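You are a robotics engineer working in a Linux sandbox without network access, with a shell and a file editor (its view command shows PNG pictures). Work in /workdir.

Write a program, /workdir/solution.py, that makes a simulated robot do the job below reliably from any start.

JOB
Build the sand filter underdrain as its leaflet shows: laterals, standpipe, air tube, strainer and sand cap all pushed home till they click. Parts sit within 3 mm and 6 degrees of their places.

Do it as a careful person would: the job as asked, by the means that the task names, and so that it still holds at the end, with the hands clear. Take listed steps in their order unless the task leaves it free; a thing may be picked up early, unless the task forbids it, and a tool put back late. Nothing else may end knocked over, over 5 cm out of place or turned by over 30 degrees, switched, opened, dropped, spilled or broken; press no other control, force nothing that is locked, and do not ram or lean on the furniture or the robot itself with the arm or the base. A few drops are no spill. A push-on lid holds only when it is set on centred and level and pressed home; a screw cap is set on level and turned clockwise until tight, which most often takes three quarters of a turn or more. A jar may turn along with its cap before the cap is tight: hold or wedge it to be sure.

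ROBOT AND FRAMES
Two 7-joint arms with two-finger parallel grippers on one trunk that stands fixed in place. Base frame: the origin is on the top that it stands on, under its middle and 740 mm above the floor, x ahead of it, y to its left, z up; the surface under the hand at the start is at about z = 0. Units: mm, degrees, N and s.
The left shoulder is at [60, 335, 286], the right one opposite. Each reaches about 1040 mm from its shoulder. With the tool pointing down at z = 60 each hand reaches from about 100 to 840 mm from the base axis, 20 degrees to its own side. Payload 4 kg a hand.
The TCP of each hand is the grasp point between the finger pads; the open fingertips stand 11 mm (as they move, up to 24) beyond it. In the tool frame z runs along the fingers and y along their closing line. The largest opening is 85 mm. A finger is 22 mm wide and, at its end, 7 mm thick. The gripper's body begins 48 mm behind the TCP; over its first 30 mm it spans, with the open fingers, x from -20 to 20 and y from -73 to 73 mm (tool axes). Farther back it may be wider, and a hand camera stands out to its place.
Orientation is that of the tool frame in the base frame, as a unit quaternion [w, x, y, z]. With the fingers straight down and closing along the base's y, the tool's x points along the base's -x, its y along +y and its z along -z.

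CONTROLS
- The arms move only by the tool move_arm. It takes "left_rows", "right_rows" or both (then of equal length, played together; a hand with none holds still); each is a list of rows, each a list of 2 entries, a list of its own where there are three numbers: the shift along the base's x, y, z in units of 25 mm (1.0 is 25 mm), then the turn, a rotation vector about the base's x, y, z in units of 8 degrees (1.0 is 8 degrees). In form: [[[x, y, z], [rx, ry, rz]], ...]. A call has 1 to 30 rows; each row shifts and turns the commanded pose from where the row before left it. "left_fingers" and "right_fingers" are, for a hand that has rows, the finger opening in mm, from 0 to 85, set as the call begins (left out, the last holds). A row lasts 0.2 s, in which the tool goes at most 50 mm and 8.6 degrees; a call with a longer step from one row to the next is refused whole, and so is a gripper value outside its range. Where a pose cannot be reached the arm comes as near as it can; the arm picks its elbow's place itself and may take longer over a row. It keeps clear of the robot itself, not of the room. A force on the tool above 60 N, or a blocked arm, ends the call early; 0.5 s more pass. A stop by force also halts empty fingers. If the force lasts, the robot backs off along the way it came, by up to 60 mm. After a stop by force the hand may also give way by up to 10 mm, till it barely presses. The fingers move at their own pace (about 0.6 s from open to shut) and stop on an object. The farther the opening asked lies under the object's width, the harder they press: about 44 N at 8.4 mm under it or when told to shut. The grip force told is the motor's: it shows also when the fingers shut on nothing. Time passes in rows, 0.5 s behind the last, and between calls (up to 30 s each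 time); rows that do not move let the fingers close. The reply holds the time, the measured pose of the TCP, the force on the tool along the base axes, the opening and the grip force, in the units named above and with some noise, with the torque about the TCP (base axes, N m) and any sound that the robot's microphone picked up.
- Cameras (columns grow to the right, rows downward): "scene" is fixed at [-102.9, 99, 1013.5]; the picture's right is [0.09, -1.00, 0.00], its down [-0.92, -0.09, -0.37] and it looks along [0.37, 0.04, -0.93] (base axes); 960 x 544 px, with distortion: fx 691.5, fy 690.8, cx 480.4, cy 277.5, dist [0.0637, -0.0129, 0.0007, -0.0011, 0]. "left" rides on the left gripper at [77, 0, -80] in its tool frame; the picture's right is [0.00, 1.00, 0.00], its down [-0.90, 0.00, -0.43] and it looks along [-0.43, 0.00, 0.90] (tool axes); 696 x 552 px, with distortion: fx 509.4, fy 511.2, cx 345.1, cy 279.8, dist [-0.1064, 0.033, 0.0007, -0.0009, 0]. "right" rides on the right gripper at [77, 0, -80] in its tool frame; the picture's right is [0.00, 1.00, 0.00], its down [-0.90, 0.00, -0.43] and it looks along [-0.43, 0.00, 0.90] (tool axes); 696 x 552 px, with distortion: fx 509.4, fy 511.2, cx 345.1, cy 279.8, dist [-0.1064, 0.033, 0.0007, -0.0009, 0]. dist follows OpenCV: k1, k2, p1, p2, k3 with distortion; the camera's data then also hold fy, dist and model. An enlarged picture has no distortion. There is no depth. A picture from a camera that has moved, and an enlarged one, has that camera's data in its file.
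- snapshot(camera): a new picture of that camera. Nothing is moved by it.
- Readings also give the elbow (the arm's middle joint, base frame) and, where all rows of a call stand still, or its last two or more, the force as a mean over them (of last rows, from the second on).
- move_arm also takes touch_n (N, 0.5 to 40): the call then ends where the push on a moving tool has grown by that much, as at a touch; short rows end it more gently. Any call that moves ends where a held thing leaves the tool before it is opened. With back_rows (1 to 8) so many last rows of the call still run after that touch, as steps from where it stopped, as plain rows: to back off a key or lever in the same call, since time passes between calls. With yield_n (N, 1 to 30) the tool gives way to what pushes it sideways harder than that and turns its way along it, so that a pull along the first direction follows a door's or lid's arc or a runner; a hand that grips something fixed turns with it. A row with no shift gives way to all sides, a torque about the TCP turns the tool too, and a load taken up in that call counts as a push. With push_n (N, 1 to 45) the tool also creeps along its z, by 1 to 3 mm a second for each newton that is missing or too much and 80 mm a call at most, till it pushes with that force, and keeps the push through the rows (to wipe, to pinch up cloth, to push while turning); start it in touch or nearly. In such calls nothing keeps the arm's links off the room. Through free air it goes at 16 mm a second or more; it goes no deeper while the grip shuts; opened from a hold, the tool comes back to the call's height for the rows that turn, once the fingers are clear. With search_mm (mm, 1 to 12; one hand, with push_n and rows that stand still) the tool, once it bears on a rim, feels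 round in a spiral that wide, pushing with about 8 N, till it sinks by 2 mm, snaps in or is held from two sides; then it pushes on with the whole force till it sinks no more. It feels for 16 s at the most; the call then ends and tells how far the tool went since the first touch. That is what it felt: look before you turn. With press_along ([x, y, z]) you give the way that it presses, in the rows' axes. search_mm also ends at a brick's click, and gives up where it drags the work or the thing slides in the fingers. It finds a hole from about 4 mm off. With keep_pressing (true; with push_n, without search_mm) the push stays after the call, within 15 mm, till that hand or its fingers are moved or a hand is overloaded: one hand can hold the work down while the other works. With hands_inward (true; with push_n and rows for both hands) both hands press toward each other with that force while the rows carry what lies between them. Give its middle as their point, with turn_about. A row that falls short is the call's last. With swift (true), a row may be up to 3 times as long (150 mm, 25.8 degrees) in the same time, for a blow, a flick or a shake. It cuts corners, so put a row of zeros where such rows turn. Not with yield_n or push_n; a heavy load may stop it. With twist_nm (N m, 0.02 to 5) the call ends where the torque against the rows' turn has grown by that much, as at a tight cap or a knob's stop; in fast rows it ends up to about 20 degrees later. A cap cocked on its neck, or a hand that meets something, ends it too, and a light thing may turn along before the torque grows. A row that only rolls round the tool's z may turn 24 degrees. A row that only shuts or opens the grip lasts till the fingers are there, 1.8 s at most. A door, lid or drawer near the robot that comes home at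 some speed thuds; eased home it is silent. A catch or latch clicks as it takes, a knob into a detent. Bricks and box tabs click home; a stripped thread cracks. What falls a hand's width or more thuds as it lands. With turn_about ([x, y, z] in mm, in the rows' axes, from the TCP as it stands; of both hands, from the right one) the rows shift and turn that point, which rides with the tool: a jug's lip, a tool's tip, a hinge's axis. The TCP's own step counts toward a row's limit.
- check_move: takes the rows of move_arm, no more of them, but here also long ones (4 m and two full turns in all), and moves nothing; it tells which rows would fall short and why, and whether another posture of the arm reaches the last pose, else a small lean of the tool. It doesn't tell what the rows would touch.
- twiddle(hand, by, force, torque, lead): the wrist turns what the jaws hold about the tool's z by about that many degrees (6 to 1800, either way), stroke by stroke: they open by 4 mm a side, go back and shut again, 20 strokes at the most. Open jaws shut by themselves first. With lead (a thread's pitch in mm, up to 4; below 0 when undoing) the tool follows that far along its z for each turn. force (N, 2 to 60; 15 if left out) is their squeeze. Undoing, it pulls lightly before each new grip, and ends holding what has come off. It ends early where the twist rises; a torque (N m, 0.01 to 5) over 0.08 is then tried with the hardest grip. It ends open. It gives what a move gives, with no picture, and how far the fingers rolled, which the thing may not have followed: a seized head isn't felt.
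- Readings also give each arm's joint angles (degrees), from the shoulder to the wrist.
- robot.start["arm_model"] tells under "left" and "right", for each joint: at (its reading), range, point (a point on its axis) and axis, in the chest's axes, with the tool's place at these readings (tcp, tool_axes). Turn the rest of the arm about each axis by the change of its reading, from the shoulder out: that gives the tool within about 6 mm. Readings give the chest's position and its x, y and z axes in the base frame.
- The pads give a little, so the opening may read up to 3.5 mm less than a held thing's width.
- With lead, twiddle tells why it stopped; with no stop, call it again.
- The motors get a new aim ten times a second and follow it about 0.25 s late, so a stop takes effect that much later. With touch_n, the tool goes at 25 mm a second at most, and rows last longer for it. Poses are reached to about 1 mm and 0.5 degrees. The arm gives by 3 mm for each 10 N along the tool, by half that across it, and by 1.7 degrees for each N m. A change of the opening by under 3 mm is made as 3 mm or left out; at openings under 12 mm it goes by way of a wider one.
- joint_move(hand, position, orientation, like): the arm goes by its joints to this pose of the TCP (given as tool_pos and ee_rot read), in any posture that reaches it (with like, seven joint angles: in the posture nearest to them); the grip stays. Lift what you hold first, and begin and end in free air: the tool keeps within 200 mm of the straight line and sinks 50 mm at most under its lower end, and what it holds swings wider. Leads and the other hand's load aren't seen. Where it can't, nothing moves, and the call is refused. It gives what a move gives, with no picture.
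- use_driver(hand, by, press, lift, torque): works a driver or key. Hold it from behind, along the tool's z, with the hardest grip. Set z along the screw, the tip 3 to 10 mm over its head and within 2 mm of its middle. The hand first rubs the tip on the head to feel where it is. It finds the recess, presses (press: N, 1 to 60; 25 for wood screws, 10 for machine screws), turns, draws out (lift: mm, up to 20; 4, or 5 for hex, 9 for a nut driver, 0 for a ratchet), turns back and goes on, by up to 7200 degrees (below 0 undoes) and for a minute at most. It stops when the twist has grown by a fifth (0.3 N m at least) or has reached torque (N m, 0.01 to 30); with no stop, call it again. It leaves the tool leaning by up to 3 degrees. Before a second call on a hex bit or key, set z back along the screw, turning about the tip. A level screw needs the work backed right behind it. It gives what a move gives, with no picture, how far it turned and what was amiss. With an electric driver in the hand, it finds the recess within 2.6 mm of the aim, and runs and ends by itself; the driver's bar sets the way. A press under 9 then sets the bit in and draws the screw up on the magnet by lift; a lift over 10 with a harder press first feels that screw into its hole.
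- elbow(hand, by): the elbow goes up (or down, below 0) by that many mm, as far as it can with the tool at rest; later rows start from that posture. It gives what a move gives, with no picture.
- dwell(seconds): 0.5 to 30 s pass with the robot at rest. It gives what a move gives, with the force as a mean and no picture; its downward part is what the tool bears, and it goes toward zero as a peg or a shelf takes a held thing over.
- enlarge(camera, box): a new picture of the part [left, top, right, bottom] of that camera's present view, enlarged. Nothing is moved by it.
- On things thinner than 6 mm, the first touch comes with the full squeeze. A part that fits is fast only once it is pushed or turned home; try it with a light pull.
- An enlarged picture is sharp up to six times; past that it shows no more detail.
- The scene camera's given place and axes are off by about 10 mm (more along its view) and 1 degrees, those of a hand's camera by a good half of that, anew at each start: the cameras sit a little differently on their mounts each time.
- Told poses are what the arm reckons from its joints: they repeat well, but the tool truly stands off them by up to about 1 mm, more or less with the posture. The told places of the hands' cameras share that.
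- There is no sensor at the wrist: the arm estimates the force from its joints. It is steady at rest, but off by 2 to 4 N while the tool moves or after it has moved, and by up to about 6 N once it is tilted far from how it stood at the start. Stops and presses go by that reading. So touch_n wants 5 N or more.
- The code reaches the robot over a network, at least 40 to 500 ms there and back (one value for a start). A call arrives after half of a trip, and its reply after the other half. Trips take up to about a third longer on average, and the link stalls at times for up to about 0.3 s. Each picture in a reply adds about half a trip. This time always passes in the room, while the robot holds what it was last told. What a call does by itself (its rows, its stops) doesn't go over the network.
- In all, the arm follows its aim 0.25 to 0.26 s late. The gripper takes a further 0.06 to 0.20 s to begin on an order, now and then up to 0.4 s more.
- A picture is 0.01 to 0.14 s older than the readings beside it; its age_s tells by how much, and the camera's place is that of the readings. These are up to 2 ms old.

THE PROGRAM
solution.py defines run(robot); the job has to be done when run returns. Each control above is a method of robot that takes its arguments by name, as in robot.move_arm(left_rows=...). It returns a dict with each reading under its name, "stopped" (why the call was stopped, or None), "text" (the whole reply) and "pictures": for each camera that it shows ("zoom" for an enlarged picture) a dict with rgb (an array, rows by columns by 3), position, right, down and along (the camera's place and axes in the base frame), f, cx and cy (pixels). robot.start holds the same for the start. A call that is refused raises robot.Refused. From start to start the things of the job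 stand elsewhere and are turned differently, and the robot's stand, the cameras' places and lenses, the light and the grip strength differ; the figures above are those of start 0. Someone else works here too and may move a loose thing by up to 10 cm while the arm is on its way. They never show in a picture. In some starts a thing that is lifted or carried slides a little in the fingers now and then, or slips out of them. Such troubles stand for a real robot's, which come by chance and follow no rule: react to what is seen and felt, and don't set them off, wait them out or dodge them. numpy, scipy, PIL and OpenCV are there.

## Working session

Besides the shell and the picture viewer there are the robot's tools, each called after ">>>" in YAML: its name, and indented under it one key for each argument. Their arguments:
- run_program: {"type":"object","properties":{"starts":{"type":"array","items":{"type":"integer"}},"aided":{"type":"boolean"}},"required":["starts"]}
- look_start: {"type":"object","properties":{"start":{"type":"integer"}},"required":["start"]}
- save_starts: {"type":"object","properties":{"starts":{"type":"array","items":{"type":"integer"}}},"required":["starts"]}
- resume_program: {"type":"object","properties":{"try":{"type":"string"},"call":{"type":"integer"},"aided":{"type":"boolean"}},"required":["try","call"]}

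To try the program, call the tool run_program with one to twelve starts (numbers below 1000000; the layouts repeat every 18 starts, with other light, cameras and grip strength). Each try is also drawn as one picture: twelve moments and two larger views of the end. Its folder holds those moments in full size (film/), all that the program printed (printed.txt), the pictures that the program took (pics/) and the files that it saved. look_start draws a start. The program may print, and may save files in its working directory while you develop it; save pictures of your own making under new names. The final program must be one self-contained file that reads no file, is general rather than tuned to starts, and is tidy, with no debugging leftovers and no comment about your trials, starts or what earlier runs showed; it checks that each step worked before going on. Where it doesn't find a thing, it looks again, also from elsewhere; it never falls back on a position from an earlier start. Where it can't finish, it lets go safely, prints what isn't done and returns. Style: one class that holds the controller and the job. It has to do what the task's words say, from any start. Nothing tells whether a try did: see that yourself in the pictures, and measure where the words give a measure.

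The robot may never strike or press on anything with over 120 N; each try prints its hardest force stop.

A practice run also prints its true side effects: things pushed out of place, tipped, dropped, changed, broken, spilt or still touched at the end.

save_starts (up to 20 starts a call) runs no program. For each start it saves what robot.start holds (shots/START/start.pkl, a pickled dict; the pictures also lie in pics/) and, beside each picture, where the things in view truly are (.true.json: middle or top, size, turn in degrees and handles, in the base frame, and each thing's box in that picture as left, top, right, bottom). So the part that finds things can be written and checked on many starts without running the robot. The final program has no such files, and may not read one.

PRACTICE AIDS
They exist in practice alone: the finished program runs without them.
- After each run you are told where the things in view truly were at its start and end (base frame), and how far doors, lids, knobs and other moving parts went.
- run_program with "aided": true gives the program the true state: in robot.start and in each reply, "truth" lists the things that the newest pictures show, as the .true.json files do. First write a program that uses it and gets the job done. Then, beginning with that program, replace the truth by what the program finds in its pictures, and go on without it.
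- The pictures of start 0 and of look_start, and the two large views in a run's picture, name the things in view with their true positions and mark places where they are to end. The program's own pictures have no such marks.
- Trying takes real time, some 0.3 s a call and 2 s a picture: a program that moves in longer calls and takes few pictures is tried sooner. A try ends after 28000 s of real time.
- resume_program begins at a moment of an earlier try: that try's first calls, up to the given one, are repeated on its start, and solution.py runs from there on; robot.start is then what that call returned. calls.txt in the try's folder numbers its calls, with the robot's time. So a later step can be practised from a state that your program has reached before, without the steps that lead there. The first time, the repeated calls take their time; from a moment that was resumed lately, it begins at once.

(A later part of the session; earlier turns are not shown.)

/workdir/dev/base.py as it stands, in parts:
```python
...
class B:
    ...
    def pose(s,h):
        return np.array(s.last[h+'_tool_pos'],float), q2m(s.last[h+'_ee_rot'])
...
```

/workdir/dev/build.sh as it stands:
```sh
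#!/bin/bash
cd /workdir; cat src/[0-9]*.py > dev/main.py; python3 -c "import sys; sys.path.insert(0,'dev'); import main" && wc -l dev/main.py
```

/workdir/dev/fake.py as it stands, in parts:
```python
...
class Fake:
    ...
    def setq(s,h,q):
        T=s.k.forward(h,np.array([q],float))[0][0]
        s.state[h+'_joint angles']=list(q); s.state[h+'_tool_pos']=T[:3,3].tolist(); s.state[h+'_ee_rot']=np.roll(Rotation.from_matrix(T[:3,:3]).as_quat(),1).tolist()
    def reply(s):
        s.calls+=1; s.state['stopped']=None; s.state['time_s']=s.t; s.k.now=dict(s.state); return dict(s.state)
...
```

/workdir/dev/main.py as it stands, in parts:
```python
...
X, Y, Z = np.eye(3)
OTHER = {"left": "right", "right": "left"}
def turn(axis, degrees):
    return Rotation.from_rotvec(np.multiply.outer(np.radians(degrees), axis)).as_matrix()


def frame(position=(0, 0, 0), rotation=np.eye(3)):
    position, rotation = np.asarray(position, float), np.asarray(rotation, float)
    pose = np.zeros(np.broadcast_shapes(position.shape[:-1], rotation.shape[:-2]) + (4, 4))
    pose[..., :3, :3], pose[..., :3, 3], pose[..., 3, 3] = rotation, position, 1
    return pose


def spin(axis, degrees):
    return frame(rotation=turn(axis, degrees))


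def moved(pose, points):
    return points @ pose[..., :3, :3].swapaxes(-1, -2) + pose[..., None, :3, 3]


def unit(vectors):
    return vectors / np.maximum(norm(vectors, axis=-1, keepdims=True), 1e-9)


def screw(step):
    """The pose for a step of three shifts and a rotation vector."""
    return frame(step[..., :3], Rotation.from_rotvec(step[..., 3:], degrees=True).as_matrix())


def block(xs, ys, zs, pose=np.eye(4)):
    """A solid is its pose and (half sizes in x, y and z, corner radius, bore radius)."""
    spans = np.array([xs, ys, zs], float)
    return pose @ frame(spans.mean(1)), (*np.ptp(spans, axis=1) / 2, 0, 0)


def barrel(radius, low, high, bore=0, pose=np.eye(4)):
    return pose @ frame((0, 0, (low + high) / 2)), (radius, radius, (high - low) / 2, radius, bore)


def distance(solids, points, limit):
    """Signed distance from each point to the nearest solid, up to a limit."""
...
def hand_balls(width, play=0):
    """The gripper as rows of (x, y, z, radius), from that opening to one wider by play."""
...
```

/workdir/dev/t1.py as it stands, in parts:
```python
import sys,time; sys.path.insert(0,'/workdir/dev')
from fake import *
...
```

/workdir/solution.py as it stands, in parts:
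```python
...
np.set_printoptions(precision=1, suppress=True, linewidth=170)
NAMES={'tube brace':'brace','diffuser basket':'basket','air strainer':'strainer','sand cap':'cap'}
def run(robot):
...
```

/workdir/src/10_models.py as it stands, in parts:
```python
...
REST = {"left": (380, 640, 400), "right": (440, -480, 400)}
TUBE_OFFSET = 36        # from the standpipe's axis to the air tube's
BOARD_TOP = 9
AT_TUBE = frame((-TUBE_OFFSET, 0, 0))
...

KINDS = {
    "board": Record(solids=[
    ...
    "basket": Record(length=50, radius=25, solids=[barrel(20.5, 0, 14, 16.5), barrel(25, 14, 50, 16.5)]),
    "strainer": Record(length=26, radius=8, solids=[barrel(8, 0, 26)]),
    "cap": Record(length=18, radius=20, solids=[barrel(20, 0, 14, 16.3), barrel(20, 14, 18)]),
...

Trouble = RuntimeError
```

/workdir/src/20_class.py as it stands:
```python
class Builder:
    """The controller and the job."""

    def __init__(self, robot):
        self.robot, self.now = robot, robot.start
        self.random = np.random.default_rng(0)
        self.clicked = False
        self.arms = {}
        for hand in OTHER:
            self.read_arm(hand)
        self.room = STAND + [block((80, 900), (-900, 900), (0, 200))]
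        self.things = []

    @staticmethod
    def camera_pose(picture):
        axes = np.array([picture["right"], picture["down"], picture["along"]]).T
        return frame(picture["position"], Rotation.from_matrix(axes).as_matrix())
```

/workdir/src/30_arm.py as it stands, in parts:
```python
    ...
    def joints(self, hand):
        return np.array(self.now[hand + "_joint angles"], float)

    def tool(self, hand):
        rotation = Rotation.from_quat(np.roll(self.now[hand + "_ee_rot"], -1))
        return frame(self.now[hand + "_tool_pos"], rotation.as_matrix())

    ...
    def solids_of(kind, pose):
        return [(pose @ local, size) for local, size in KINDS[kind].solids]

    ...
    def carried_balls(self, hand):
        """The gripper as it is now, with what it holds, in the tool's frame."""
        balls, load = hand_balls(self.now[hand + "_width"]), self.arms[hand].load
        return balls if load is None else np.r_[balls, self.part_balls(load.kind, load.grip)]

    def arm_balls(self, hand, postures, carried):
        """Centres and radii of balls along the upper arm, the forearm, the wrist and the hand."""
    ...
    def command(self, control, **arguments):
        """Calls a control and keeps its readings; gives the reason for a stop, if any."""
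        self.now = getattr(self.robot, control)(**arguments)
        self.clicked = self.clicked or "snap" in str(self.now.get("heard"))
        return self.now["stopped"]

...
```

View /workdir/pics/a.png

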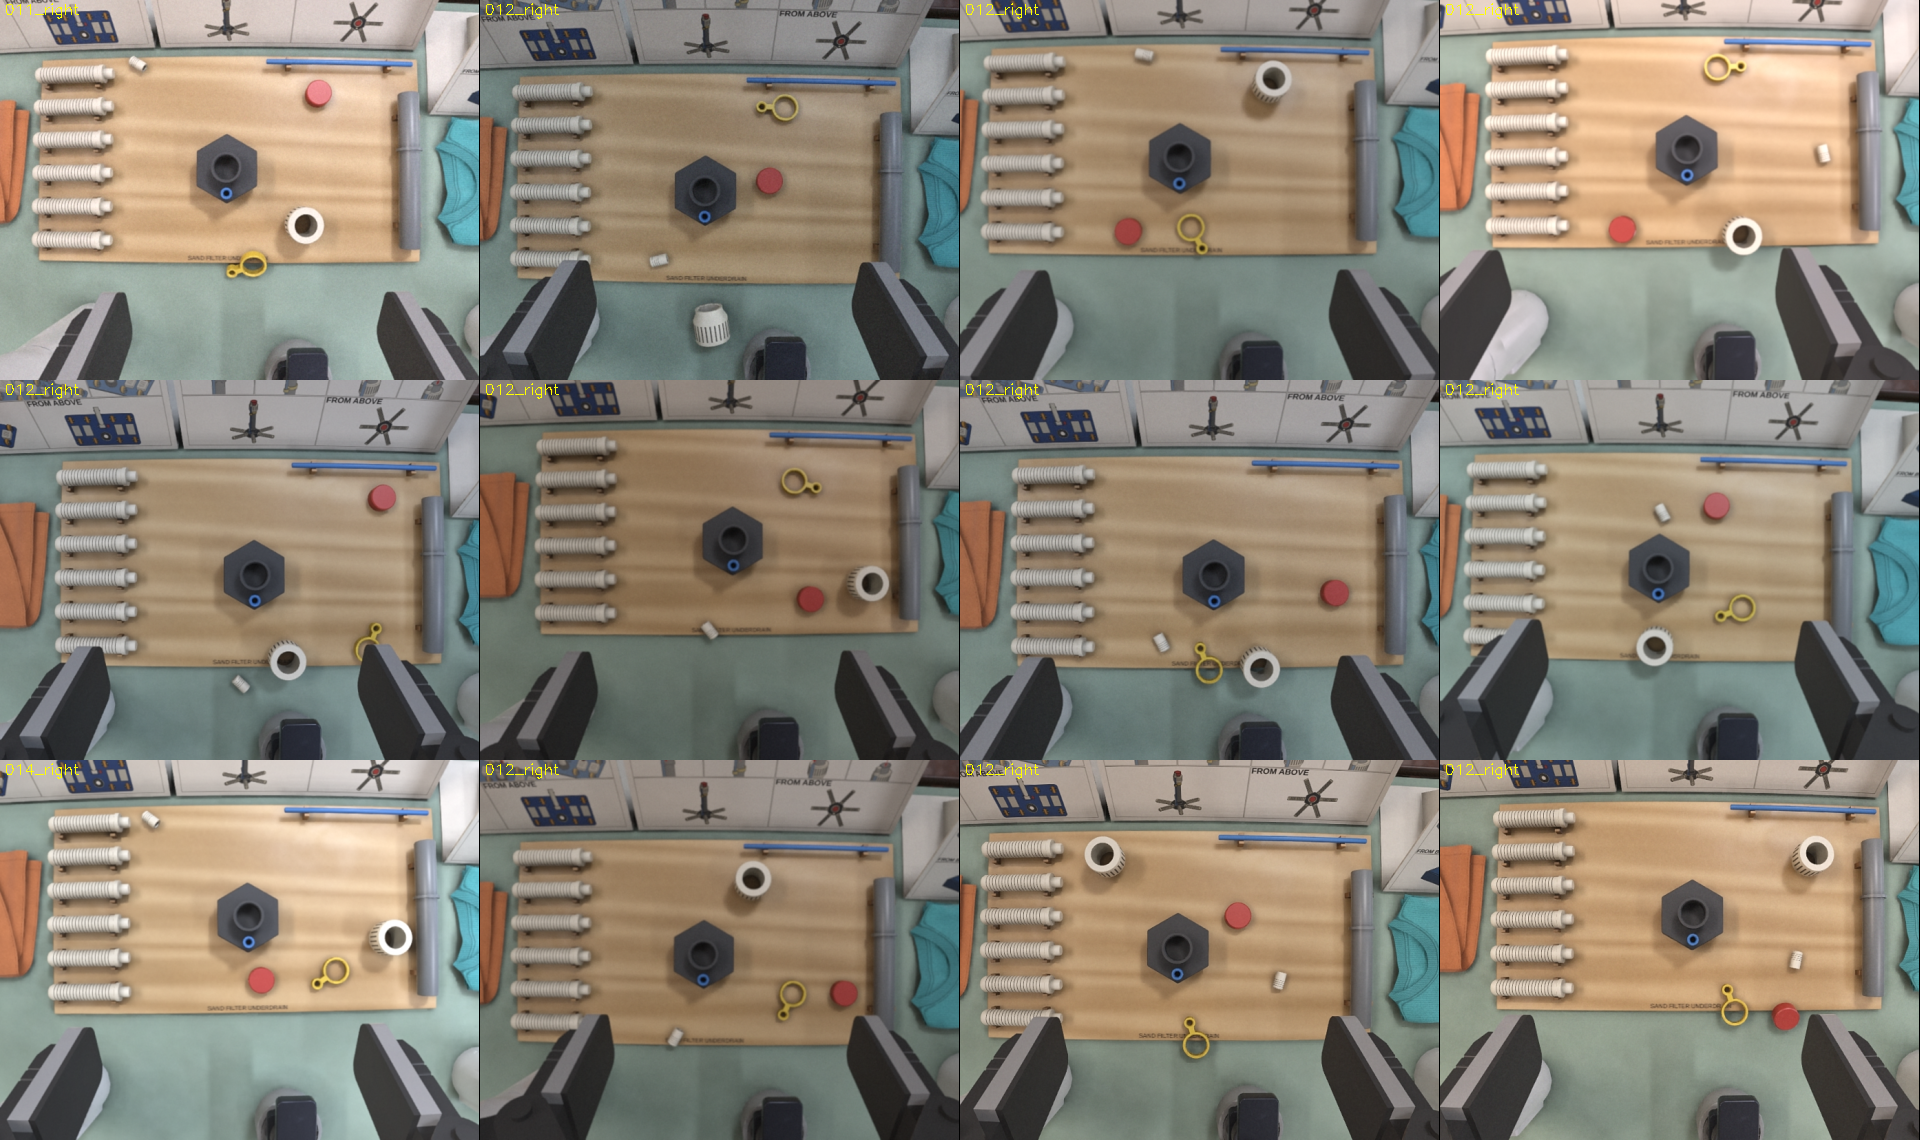

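```bash
cd /workdir/src
python3 - <<'E'
s=open('10_models.py').read()
i=s.index('KINDS = {'); j=s.index('Trouble = ')
s=s[:i]+'''
def loop(corners):
    """The straight edges of a closed figure."""
    return [(a, b) for a, b in zip(corners, np.roll(corners, -1, axis=0))]


def hub_lines():
    corners = turn(Z, np.arange(0, 360, 60)) @ (HEX * X)
    mouth = turn(X, np.arange(0, 360, 30)) @ (MOUTH * Y) + (44, 0, 30)
    lines = loop(corners + HEX_LOW * Z) + loop(corners + HEX_TOP * Z)
    lines += [(c + HEX_LOW * Z, c + HEX_TOP * Z) for c in corners]
    return lines + [edge for a in range(30, 390, 60) for edge in loop(mouth @ turn(Z, -a))]


HEX, HEX_LOW, HEX_TOP, MOUTH = 50.8, 12, 46, 8.6

# A part's frame has its origin at the end that goes on first, and z toward its other end.
# turned: (place along x, section as radii and heights); lines: straight edges.
KINDS = {
    "board": Record(
        length=0, radius=350, turned=[],
        lines=loop(np.array([(165, 310, 0), (-165, 310, 0), (-165, -310, 0), (165, -310, 0)])),
        solids=[block((-165, 165), (-310, 310), (-BOARD_TOP, 0)),
                barrel(47, 0, 10, 43, frame((-20, 0, 0))),
                *[block((-146, 150), (y - 5, y + 5), (0, 18)) for y in (205, 279)],
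                *[block((x - 5, x + 5), (-307, -257), (0, 18)) for x in (-102, 62)],
                *[block((140, 158), (y - 4, y + 4), (0, 18)) for y in (-255, -97)]]),
    "hub": Record(
        length=70, radius=51, lines=hub_lines(),
        turned=[(0, [(21, 46), (21, 70), (17.5, 70), (16.5, 69), (16.5, 46)]),
                (-TUBE_OFFSET, [(7.5, 46), (7.5, 62), (5.2, 62), (4.2, 61), (4.2, 46)])],
        solids=[*[block((-25.4, 25.4), (-44, 44), (12, 46), spin(Z, a)) for a in (0, 60, 120)],
                barrel(42, 0, 12), barrel(21, 46, 70, 16.5), barrel(7.5, 46, 62, 4.2, AT_TUBE)]),
    "lateral": Record(
        length=124, radius=14, lines=[],
        turned=[(0, [(0, 0), (7, 0), (8, 1), (8, 14), (14, 14), (14, 20), (12.2, 20), (12.2, 122),
                     (10.2, 124), (0, 124)])],
        solids=[barrel(8, 0, 14), barrel(14, 14, 20), barrel(12.2, 20, 124)]),
    "standpipe": Record(
        length=240, radius=18, lines=[],
        turned=[(0, [(13.5, 0), (15, 0), (16, 1), (16, 150), (19.5, 150), (19.5, 154), (16, 154),
                     (16, 239), (15, 240), (13.5, 240)])],
        solids=[barrel(16, 0, 240, 13.5), barrel(19.5, 150, 154)]),
    "air tube": Record(
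        length=232, radius=5, lines=[],
        turned=[(0, [(0, 0), (3.2, 0), (4, 0.8), (4, 231.2), (3.2, 232), (0, 232)])],
        solids=[barrel(4, 0, 232)]),
    "brace": Record(
        length=12, radius=20.5, lines=[((-27.5, y, 10), (-20.5, y, 10)) for y in (-4, 4)],
        turned=[(0, [(18, 0), (20.5, 0), (20.5, 12), (18, 12), (17, 11), (17, 1)]),
                (-TUBE_OFFSET, [(6, 0), (8.5, 0), (8.5, 12), (6, 12), (5, 11), (5, 1)])],
        solids=[barrel(20.5, 0, 12, 17), barrel(8.5, 0, 12, 5, AT_TUBE),
                block((-29, -19), (-4, 4), (2, 10))]),
    "basket": Record(
        length=50, radius=25, lines=[],
        turned=[(0, [(17.5, 0), (20.5, 0), (20.5, 8), (25, 16), (25, 48), (23.5, 50), (16.5, 50),
                     (16.5, 1)])],
        solids=[barrel(20.5, 0, 14, 16.5), barrel(25, 14, 50, 16.5)]),
    "strainer": Record(
        length=26, radius=8, lines=[],
        turned=[(0, [(4.2, 12), (4.2, 1), (5.2, 0), (8, 0), (8, 24), (6.5, 26), (0, 26), (0, 12)])],
        solids=[barrel(8, 0, 12, 4.2), barrel(8, 12, 26)]),
    "cap": Record(
        length=18, radius=20, lines=[],
        turned=[(0, [(16.3, 14), (16.3, 1), (17.3, 0), (20, 0), (20, 16.5), (18.5, 18), (0, 18),
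                     (0, 14)])],
        solids=[barrel(20, 0, 14, 16.3), barrel(20, 14, 18)]),
}

'''+s[j:]
open('10_models.py','w').write(s)
s=open('20_class.py').read()
s=s[:s.index('    @staticmethod')]
open('20_class.py','w').write(s)
E
cat > 40_sight.py <<'E'
    # ------------------------------------------------------------------ pictures

    @staticmethod
    def camera_pose(picture):
        axes = np.array([picture["right"], picture["down"], picture["along"]]).T
        return frame(picture["position"], Rotation.from_matrix(axes).as_matrix())

    def view_of(self, hand, picture):
        """A picture with its lens, and the balls of the robot that may hide things in it."""
        fingers = hand_balls(self.now[hand + "_width"])
        fingers = fingers[fingers[:, 2] > -65]
        centres, radii = self.arm_balls(OTHER[hand], self.joints(OTHER[hand])[None],
                                        self.carried_balls(OTHER[hand]))
        screens = np.r_[np.c_[moved(self.tool(hand), fingers[:, :3]), fingers[:, 3] + 2],
                        np.c_[centres[0], radii]]
        return Record(hand=hand, rgb=np.asarray(picture["rgb"], np.float32), screens=screens,
                      told=self.camera_pose(picture), centre=(picture["cx"], picture["cy"]),
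                      focal=(picture["f"], picture.get("fy", picture["f"])),
                      lens=picture.get("dist", np.zeros(5)))

    def snapshot(self, hand):
        self.command("dwell", seconds=0.5)
        return self.view_of(hand, self.robot.snapshot(camera=hand)["pictures"][hand])

    def enlarged(self, view, points):
        """A sharper picture of these points, while the camera stands as it did for the view."""
        size = np.array(view.rgb.shape[1::-1])
        pixels = self.project(view, points).clip(0, size)
        half = size / 2 * np.clip((np.ptp(pixels, axis=0) / size).max(), 0.2, 0.95)
        middle = ((pixels.min(0) + pixels.max(0)) / 2).clip(half, size - half)
        box = np.r_[middle - half, middle + half].astype(int).tolist()
        return self.view_of(view.hand, self.robot.enlarge(camera=view.hand, box=box)["pictures"]["zoom"])

    def eye(self, view):
        return view.told @ self.arms[view.hand].correction

    def project(self, view, points):
        seen = moved(inv(self.eye(view)), points)
        x, y = np.moveaxis(seen[..., :2] / seen[..., 2:].clip(1), -1, 0).clip(-1.5, 1.5)
        k1, k2, p1, p2, k3 = view.lens
        r2 = x * x + y * y
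        gain = 1 + r2 * (k1 + r2 * (k2 + r2 * k3))
        return np.stack([x * gain + 2 * p1 * x * y + p2 * (r2 + 2 * x * x),
                         y * gain + 2 * p2 * x * y + p1 * (r2 + 2 * y * y)], -1) * view.focal + view.centre

    def in_sight(self, view, points, solids=()):
        """Which points lie in the picture, hidden neither by the robot nor by the solids."""
        eye, pixels = self.eye(view)[:3, 3], self.project(view, points)
        seen = ((pixels > 4) & (pixels < np.array(view.rgb.shape[1::-1]) - 5)).all(1)
        rays, depth = unit(points - eye), norm(points - eye, axis=1)[:, None]
        offsets = view.screens[:, :3] - eye
        along = (rays @ offsets.T).clip(0, depth)
        miss = (offsets ** 2).sum(1) - along * (2 * rays @ offsets.T - along)
        seen &= (miss > view.screens[:, 3] ** 2).all(1)
        if len(solids) and seen.any():
            back = np.geomspace(2, min(depth.min() * 0.7, 330), 44)[:, None]
            samples = points[seen, None] - back * rays[seen, None]
            seen[seen] = distance(solids, samples, 0).min(1) > -0.6
        return seen

    # ------------------------------------------------------------------ fitting outlines

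    @staticmethod
    def outline(kind, eye, spacing):
        """Points along the edges of a kind that would show from the eye, and the edges' ways."""
        points, ways, lines = [], [], list(KINDS[kind].lines)
        for offset, section in KINDS[kind].turned:
            section, centre = np.array(section, float), offset * X
            faces = unit((np.roll(section, -1, axis=0) - section)[:, ::-1] * (1, -1))
            away, bearing = np.hypot(*(eye - centre)[:2]), np.arctan2(*(eye - centre)[1::-1])
            for k, (radius, height) in enumerate(section):
                if radius == 0:
                    continue
                angles = np.linspace(0, 2 * np.pi, int(6.3 * radius / spacing) + 8, endpoint=False)
                toward = np.c_[away * np.cos(angles - bearing) - radius,
                               np.full(len(angles), eye[2] - height)]
                before, after = toward @ faces[k - 1] > 0, toward @ faces[k] > 0
                sharp = faces[k - 1] @ faces[k] < 0.5
                angles = angles[(before != after) | (before & after & sharp)]
                outward = np.c_[np.cos(angles), np.sin(angles), 0 * angles]
                points.append(centre + radius * outward + height * Z)
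                ways.append(np.cross(Z, outward))
                if faces[k, 0] > 0.3:
                    grazing = radius - faces[k, 1] / faces[k, 0] * (eye[2] - height)
                    for side in (-1, 1) if abs(grazing) < away else ():
                        outward = turn(Z, np.degrees(bearing + side * np.arccos(grazing / away))) @ X
                        lines.append([centre + r * outward + z * Z
                                      for r, z in (section[k], section[(k + 1) % len(section)])])
        for a, b in np.array(lines, float):
            count = int(norm(b - a) / spacing + 0.7)
            points.append(a + np.outer((np.arange(count) + 0.5) / max(count, 1), b - a))
            ways.append(np.tile(unit(b - a), (count, 1)))
        return np.concatenate(points), np.concatenate(ways)

    @staticmethod
    def contrast(view, pixels, normals, step, count):
        """The strength of edges along each normal, count steps to either side of its pixel."""
        image = cv2.GaussianBlur(view.rgb, None, 0.4 * step) if step > 1.5 else view.rgb
        across = np.arange(-count, count + 1)[:, None] * step * normals[:, None]
        along = (normals[:, None, ::-1] * (1, -1)) * max(step, 1.2)
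        profile = sum(cv2.remap(image, (pixels[:, None] + across + k * along).astype(np.float32),
                                None, cv2.INTER_LINEAR, borderMode=cv2.BORDER_REPLICATE)
                      for k in (-1, 0, 1)) / 3
        slope = gaussian_filter1d(profile, 1.1, axis=1, order=1, mode="nearest")
        grey = slope.mean(2, keepdims=True)
        strength = np.sqrt(grey[..., 0] ** 2 + 2 * ((slope - grey) ** 2).sum(2))
        return strength / (profile.mean((1, 2))[:, None] + 30) / FAINT_EDGE

    def fit(self, view, kind, pose, spread, axes=np.eye(3), solids=(), focus=None):
        """The pose near a guess that lays a kind's outline on the picture's edges.

        spread: how far the guess may be off, along and about the given axes. focus: the span
        of the part's length that counts. The result tells what share of the outline is in
        sight and what share of that lies on edges, or is None if too little shows.
        """
        shape = KINDS[kind]
        low, high = focus or (0, shape.length)
        pivot = frame(moved(pose, Z[None] * (low + high) / 2)[0], axes)
        scale = view.focal[0] / norm(self.eye(view)[:3, 3] - pivot[:3, 3])
        grain = max(1, 0.13 * scale)
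        spacing = max(3 * grain / scale, shape.radius / 30, (high - low) / 100)
        state, spread = np.zeros(6), np.array(spread, float)

        def posed(state):
            return pivot @ screw(state * spread) @ inv(pivot) @ pose

        for stage, width in enumerate((1, 0.3, 0, 0, 0, 0)):
            if stage < 3:
                points, ways = self.outline(kind, (inv(posed(state)) @ self.eye(view))[:3, 3], spacing)
                seen = (points[:, 2] >= low - 0.1) & (points[:, 2] <= high + 0.1)
                own, places = self.solids_of(kind, posed(state)), moved(posed(state), points)
                backs = np.geomspace(2, 100, 30)[:, None] * unit(self.eye(view)[:3, 3] - places)[:, None]
                seen &= distance(own, places[:, None] + backs, 0).min(1) > -0.6
                whole = seen.sum()
                seen &= self.in_sight(view, places, solids)
                if seen.sum() < 15:
                    return None
                points, ways = points[seen], ways[seen]
            pixels = self.project(view, moved(posed(state), points))
            normals = unit(self.project(view, moved(posed(state), points + 0.1 * ways)) - pixels)
            normals = normals[:, ::-1] * (1, -1)
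            nudged = self.project(view, moved(posed(state + 0.01 * np.eye(6)), points))
            rates = ((nudged - pixels) * normals).sum(2).T / 0.01
            if width:
                reach = 2.5 * width * np.percentile(norm(rates, axis=1), 80) + 4 * grain
                step = max(grain, reach / 36)
                table = self.contrast(view, pixels, normals, step, int(reach / step))
                state = self.best_overlay(table, rates / step, state, width)
                continue
            table = self.contrast(view, pixels, normals, 0.7 * grain, 8)
            left, middle, right = table[:, :-2], table[:, 1:-1], table[:, 2:]
            offsets = np.arange(-7, 8) + (right - left) / (4 * middle - 2 * left - 2 * right).clip(1e-6)
            merit = middle ** 2 / (1 + middle ** 2) * ((middle > left) & (middle >= right))
            pick = np.arange(len(table)), np.argmax(merit * np.exp(-(offsets / 4) ** 2), axis=1)
            offsets, merit = 0.7 * grain * offsets[pick].clip(-8, 8), merit[pick]
            weights = merit / (1 + (offsets / (grain * (1.2 if stage < 4 else 0.7))) ** 2)
            weights *= 80 / max(len(weights), 40) / grain ** 2
            normal = (rates.T * weights) @ rates + np.eye(6)
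            state = state + np.linalg.solve(normal, rates.T @ (weights * offsets) - state)
        hits = merit * np.exp(-(offsets / (1.5 * grain)) ** 2)
        return Record(pose=posed(state), share=hits.mean(), shown=len(hits) / whole,
                      evidence=(hits - 0.4).sum() * spacing, view=view, points=points,
                      normals=normals, marks=(pixels * normals).sum(1) + offsets, weights=weights)

    def best_overlay(self, table, rates, state, width):
        """A random search, narrowing as it goes, for the state that meets the most edges."""
        table = table ** 2 / (2 + table ** 2)
        rows, middle = np.arange(len(table)), table.shape[1] // 2
        mean, scatter = np.zeros(6), np.eye(6) * width ** 2
        for _ in range(7):
            draws = self.random.multivariate_normal(mean, scatter, 700, method="cholesky")
            blur = 0.2 * np.sqrt(((rates @ scatter) * rates).sum(1).mean()) + 0.3
            index = np.rint(draws @ rates.T + middle).astype(int).clip(0, 2 * middle)
            merit = gaussian_filter1d(table, blur, axis=1)[rows, index].mean(1)
            best = np.argsort(0.004 * ((state + draws) ** 2).sum(1) - merit)[:35]
            mean = draws[best].mean(0)
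            scatter = 0.85 * np.cov(draws[best].T) + 0.1 * scatter
        return state + mean

    def calibrate(self, hand, fits):
        """Finds how the camera truly sits on the hand, from fits of the hub; gives the hub's pose."""
        arm, guess = self.arms[hand], fits[0].pose
        guess = frame((*guess[:2, 3], BOARD_TOP), turn(Z, np.degrees(np.arctan2(*guess[1::-1, 0]))))
        spread = np.r_[6, 6, 6, 1, 1, 1, 20, 20, 0.4, 0.2, 0.2, 5, [0.35] * 3 * len(fits)]

        def misfit(state):
            steps = state * spread
            arm.correction, errors = screw(steps[:6]), [state]
            for fit, stray in zip(fits, steps[12:].reshape(-1, 3)):
                pixels = self.project(fit.view, moved(guess @ screw(steps[6:12]), fit.points) + stray)
                errors.append(((pixels * fit.normals).sum(1) - fit.marks) * np.sqrt(fit.weights))
            return np.concatenate(errors)

        steps = least_squares(misfit, np.zeros(len(spread))).x * spread
        arm.correction = screw(steps[:6])
        return guess @ screw(steps[6:12])

E
sed -i 's/^BOARD_TOP = 9/BOARD_TOP = 9\nFAINT_EDGE = 0.014      # relative change of brightness per step at an edge that barely shows/' 10_models.py
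cd ..; dev/build.sh
cat > dev/vis.py <<'E'
import sys,time,glob,pickle; sys.path.insert(0,'/workdir/dev')
from fake import *
np.set_printoptions(precision=2, suppress=True, linewidth=170)
NAMES={'tube brace':'brace','diffuser basket':'basket','air strainer':'strainer','sand cap':'cap','slotted lateral':'lateral','grey standpipe':'standpipe','air tube':'air tube','underdrain hub':'hub','underdrain board':'board'}
RUNS=sorted(glob.glob('/workdir/runs/01[45]_*'))
def load(run):
    n=int(run.split('start')[1]); r=Fake(n%18); b=Builder(r); log=pickle.load(open(run+'/log.pkl','rb')); tr={}
    for e in log:
        for h in OTHER: r.setq(h,e['q'][h])
        h=e['hand']; r.state[h+'_width']=e['width']; r.state[h+'_tool_pos']=e['tool'][:3,3]; r.state[h+'_ee_rot']=np.roll(Rotation.from_matrix(e['tool'][:3,:3]).as_quat(),1)
        b.now=r.reply(); e['view']=b.view_of(h,e['pic'])
        for t in e['truth'] or []:
            if t['name'] in NAMES: tr.setdefault((NAMES[t['name']],round(t['centre'][0]/20) if 'lateral' in t['name'] else 0),t)
    return n,b,log,tr
def draw(b,f,scale=1,img=None,col=(0,255,0)):
    v=f.view
    if img is None: img=cv2.resize(v.rgb[:,:,::-1].astype(np.uint8),None,fx=scale,fy=scale,interpolation=cv2.INTER_CUBIC)
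    px=b.project(v,moved(f.pose,f.points)); w=f.weights/f.weights.max()
    for p,k in zip(px,w): cv2.circle(img,tuple(np.rint(((p+0.5)*scale-0.5)*16).astype(int)),14,col if k>0.3 else (0,0,255),-1,cv2.LINE_AA,4)
    return img
def crop(b,f,img,scale,size=400):
    px=b.project(f.view,moved(f.pose,f.points))*scale; c=(px.min(0)+px.max(0))/2; r=np.ptp(px,axis=0).max()/2*1.15+4
    M=np.array([[size/2/r,0,size/2-c[0]*size/2/r],[0,size/2/r,size/2-c[1]*size/2/r]])
    return cv2.warpAffine(img,M,(size,size),flags=cv2.INTER_AREA)
def sheet(ims,cols,out='/workdir/pics/a.png'):
    ims=list(ims); ims+=[0*ims[0]]*(-len(ims)%cols)
    cv2.imwrite(out,np.vstack([np.hstack(ims[i:i+cols]) for i in range(0,len(ims),cols)]))
def calib(b,log,tr,verbose=False):
    H=frame((*tr['hub',0]['centre'][:2],9)); out={}
    for h in OTHER:
        vs=[e['view'] for e in log if e['hand']==h and e['tag'] in('over','hub')]
        fits=[b.fit(v,'hub',H,(7,7,6,1,1,2)) for v in vs]; P=b.calibrate(h,fits)
        fits=[b.fit(v,'hub',P,(1.5,1.5,1.5,.5,.5,.5)) for v in vs]; P=b.calibrate(h,fits); out[h]=fits
        C=b.arms[h].correction
        if verbose: print(h[0],C[:3,3],Rotation.from_matrix(C[:3,:3]).as_rotvec(degrees=True),'hub err',(P-H)[:3,3],Rotation.from_matrix(P[:3,:3]).as_rotvec(degrees=True),'share',np.array([f.share for f in fits]),'dz',np.array([f.pose[2,3]-9 for f in fits]))
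    return out
E
cat > dev/t2.py <<'E'
from vis import *
for run in RUNS[:6]:
    n,b,log,tr=load(run); t=time.time(); o=calib(b,log,tr,True)
print(time.time()-t, np.abs(log[0]['view'].told-log[1]['view'].told).max())
sheet([crop(b,f,draw(b,f,2),2,600) for f in o['right'][1:]],3)
E
cd dev; python3 t2.py
```

```text
732 dev/main.py
l [-3.96  0.25 -4.31] [-0.17  0.05  0.41] hub err [-1.7  -0.2   0.03] [ 0.11  0.06 -0.5 ] share [0.8  0.68 0.61 0.67] dz [ 0.14 -0.14  0.08  0.01]
r [ -1.8   -1.78 -16.84] [0.55 0.44 0.38] hub err [ 0.21 -0.24 -0.09] [-0.02 -0.02 -0.33] share [0.84 0.74 0.67 0.73] dz [ 0.55 -0.33 -0.65  0.09]
l [-1.36 -0.85 -3.36] [ 0.18 -0.6   0.28] hub err [ 0.06 -0.57  0.04] [ 0.08  0.01 -0.43] share [0.83 0.69 0.62 0.68] dz [ 0.07  0.01 -0.15  0.11]
r [ 5.32  1.97 -1.48] [-0.07  0.06 -0.4 ] hub err [-0.46  0.44 -0.02] [-0.01  0.12  0.46] share [0.85 0.71 0.64 0.71] dz [ 0.25 -0.16 -0.16  0.07]
l [ 2.9   4.68 -3.34] [ 0.92  0.63 -0.03] hub err [-0.9   0.06 -0.04] [0.05 0.12 0.34] share [0.85 0.74 0.66 0.74] dz [ 0.31 -0.25 -0.28  0.18]
r [-5.19 -6.79 -2.54] [ 1.04 -0.37  0.11] hub err [-0.25 -0.28  0.02] [ 0.15 -0.02 -0.09] share [0.85 0.7  0.67 0.77] dz [-0.01  0.1  -0.11 -0.02]
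l [0.94 5.16 4.42] [ 0.47  0.18 -0.56] hub err [-0.64  0.38  0.04] [0.09 0.06 0.16] share [0.79 0.65 0.61 0.64] dz [ 0.19 -0.15 -0.09  0.17]
r [-1.39  1.96  2.59] [ 0.03 -0.5  -0.57] hub err [-0.25 -0.84 -0.02] [0.04 0.06 0.21] share [0.84 0.7  0.65 0.69] dz [ 0.54 -0.13 -0.08 -0.1 ]
l [ 5.21 -1.38 -2.21] [ 0.1   0.51 -1.08] hub err [-1.38 -1.15  0.  ] [0.08 0.08 0.76] share [0.82 0.72 0.65 0.7 ] dz [-0.06  0.05 -0.06  0.01]
r [0.39 1.63 9.1 ] [ 0.3   0.37 -0.47] hub err [-0.02 -0.01 -0.12] [0.02 0.06 0.61] share [0.82 0.66 0.59 0.66] dz [-0.22 -0.35 -0.02 -0.19]
l [-4.59  0.98 -3.37] [-0.33  0.62 -0.07] hub err [ 0.84 -0.49  0.01] [ 0.    0.12 -0.58] share [0.86 0.74 0.67 0.74] dz [ 0.25  0.28 -0.27  0.02]
r [11.09  5.01  6.75] [-0.65  0.31  0.25] hub err [-0.58  0.42 -0.03] [0.04 0.11 0.34] share [0.83 0.67 0.6  0.7 ] dz [-0.08 -0.08 -0.1   0.13]
1.5184276103973389 4.999969125181361e-05
```

View /workdir/pics/a.png

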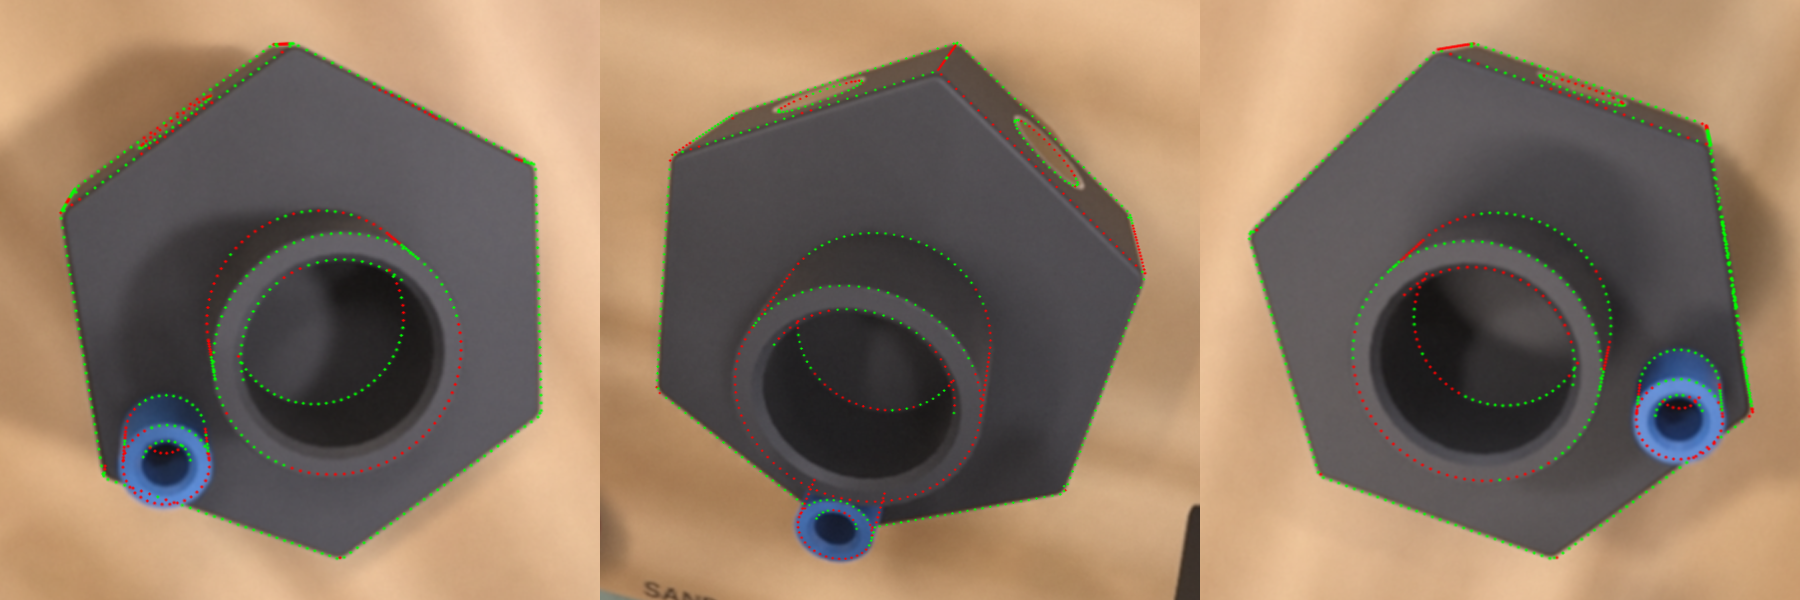

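```bash
cd /workdir/dev; cat > t3.py <<'E'
from vis import *
S={}; cal={}
def col(rgb,wood):
    l=np.log((rgb+8)/(wood+8)); return np.stack([l[...,0]-l[...,1],l[...,2]-l[...,1],l[...,1]],-1)
for run in RUNS:
    n,b,log,tr=load(run); calib(b,log,tr); cal[run]={h:b.arms[h].correction for h in OTHER}
    H=np.array(tr['hub',0]['centre'])
    for e in log:
        if e['tag']!='over': continue
        v=e['view']
        def at(P):
            P=np.array(P,float).reshape(-1,3); P=P[b.in_sight(v,P)]
            if not len(P): return np.zeros((0,3))
            return cv2.remap(v.rgb,b.project(v,P).astype(np.float32)[None],None,cv2.INTER_LINEAR)[0]
        g=np.mgrid[190:450:6,-150:330:6,9:10].reshape(3,-1).T; wood=np.median(at(g),0)
        S.setdefault('woodabs',[]).append(col(wood,np.ones(3)*128)[None])
        def add(k,P): S.setdefault(k,[]).append(col(at(P),wood))
        w=np.mgrid[-110:140:5,80:170:5,-35:-34].reshape(3,-1).T+H; add('wood',w)
        add('mat',np.mgrid[-260:-160:5,-100:200:5,-44:-43].reshape(3,-1).T+H)
        add('hub',H+np.c_[np.cos(np.arange(-2.5,2.5,.1))*33,np.sin(np.arange(-2.5,2.5,.1))*33,np.full(50,11)])
        add('leaflet',np.mgrid[230:231,-200:300:5,-6:-5].reshape(3,-1).T+H)
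        add('shirt',np.mgrid[-60:40:5,-400:-370:5,-34:-33].reshape(3,-1).T+H)
        add('shorts',np.mgrid[0:60:5,350:380:5,-34:-33].reshape(3,-1).T+H)
        for (k,_),t in tr.items():
            c=np.array(t['centre'])
            if k=='lateral': add(k,c+np.mgrid[-9:10:2,-40:55:2,0:1].reshape(3,-1).T)
            if k=='standpipe': add(k,c+np.mgrid[-100:100:5,-11:12:2,0:1].reshape(3,-1).T)
            if k=='air tube': add(k,c+np.mgrid[-1:2:1,-100:100:5,0:1].reshape(3,-1).T)
            if k=='cap': add(k,c+np.mgrid[-11:12:2,-11:12:2,5:6].reshape(3,-1).T)
            if k=='strainer': add(k,c+np.mgrid[-4:5:1,-4:5:1,0:1].reshape(3,-1).T)
            a=np.arange(0,6.28,.1)
            if k=='basket' and t['tilt']==0: add(k,c+np.c_[20*np.cos(a),20*np.sin(a),25+0*a])
            if k=='basket' and t['tilt']==90: add('basket lying',c+np.mgrid[-16:17:2,-16:17:2,0:1].reshape(3,-1).T)
            if k=='brace':
                cc=col(at(c+np.mgrid[-35:36:1,-35:36:1,3:4].reshape(3,-1).T),wood); S.setdefault(k,[]).append(cc[np.argsort(cc[:,1])[:350]])
pickle.dump(cal,open('cal.pkl','wb'))
for k,v in S.items():
    v=[x for x in v if len(x)]; a=np.concatenate(v); m=np.array([np.median(x,0) for x in v])
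    print(f'{k:13s}','p5',np.percentile(a,5,0),'p50',np.percentile(a,50,0),'p95',np.percentile(a,95,0),'medians',m.min(0),m.max(0))
E
python3 t3.py
```

```text
woodabs       p5 [ 0.12 -0.26 -0.02] p50 [ 0.16 -0.23  0.1 ] p95 [ 0.2  -0.19  0.32] medians [ 0.08 -0.28 -0.1 ] [ 0.2  -0.18  0.34]
wood          p5 [-0.03 -0.05 -0.07] p50 [ 0.   -0.01  0.01] p95 [0.02 0.02 0.11] medians [-0.   -0.02 -0.02] [ 0.01 -0.    0.04]
mat           p5 [-0.3   0.16 -0.3 ] p50 [-0.28  0.17 -0.07] p95 [-0.21  0.2   0.02] medians [-0.29  0.16 -0.14] [-0.27  0.18 -0.01]
hub           p5 [-0.19  0.26 -0.86] p50 [-0.17  0.28 -0.7 ] p95 [-0.15  0.31 -0.61] medians [-0.18  0.27 -0.73] [-0.15  0.3  -0.65]
leaflet       p5 [-0.27  0.17 -0.94] p50 [-0.12  0.19  0.08] p95 [-0.1   0.54  0.16] medians [-0.14  0.18 -0.23] [-0.1   0.25  0.18]
shirt         p5 [-0.79  0.27 -0.26] p50 [-0.73  0.29 -0.07] p95 [-0.69  0.31  0.04] medians [-0.75  0.28 -0.12] [-0.72  0.31  0.  ]
shorts        p5 [ 0.26 -0.14 -0.71] p50 [ 0.28 -0.11 -0.3 ] p95 [ 0.33 -0.09 -0.2 ] medians [ 0.27 -0.13 -0.47] [ 0.3  -0.1  -0.19]
brace         p5 [-0.04 -0.75 -0.86] p50 [ 0.   -0.52 -0.15] p95 [ 0.1  -0.4   0.18] medians [-0.03 -0.68 -0.6 ] [ 0.08 -0.4   0.08]
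basket        p5 [-0.16  0.18  0.26] p50 [-0.14  0.2   0.31] p95 [-0.12  0.22  0.37] medians [-0.18  0.17  0.26] [-0.12  0.22  0.38]
lateral       p5 [-0.14  0.14 -0.2 ] p50 [-0.13  0.17  0.16] p95 [-0.1   0.19  0.32] medians [-0.14  0.16  0.03] [-0.12  0.19  0.24]
standpipe     p5 [-0.2   0.2  -0.53] p50 [-0.17  0.27 -0.23] p95 [-0.12  0.3  -0.02] medians [-0.18  0.26 -0.28] [-0.17  0.28 -0.17]
air tube      p5 [-0.58  0.51 -0.48] p50 [-0.52  0.61 -0.21] p95 [-0.35  0.64 -0.09] medians [-0.56  0.51 -0.46] [-0.38  0.64 -0.12]
strainer      p5 [-0.15  0.15  0.07] p50 [-0.13  0.18  0.26] p95 [-0.1   0.2   0.35] medians [-0.14  0.17  0.18] [-0.12  0.2   0.35]
cap           p5 [ 0.32  0.16 -0.86] p50 [ 0.63  0.21 -0.66] p95 [ 0.75  0.26 -0.24] medians [ 0.3   0.16 -0.88] [ 0.77  0.26 -0.23]
basket lying  p5 [-0.15  0.16 -0.14] p50 [-0.14  0.18  0.29] p95 [-0.12  0.21  0.39] medians [-0.14  0.18  0.22] [-0.13  0.19  0.34]
```

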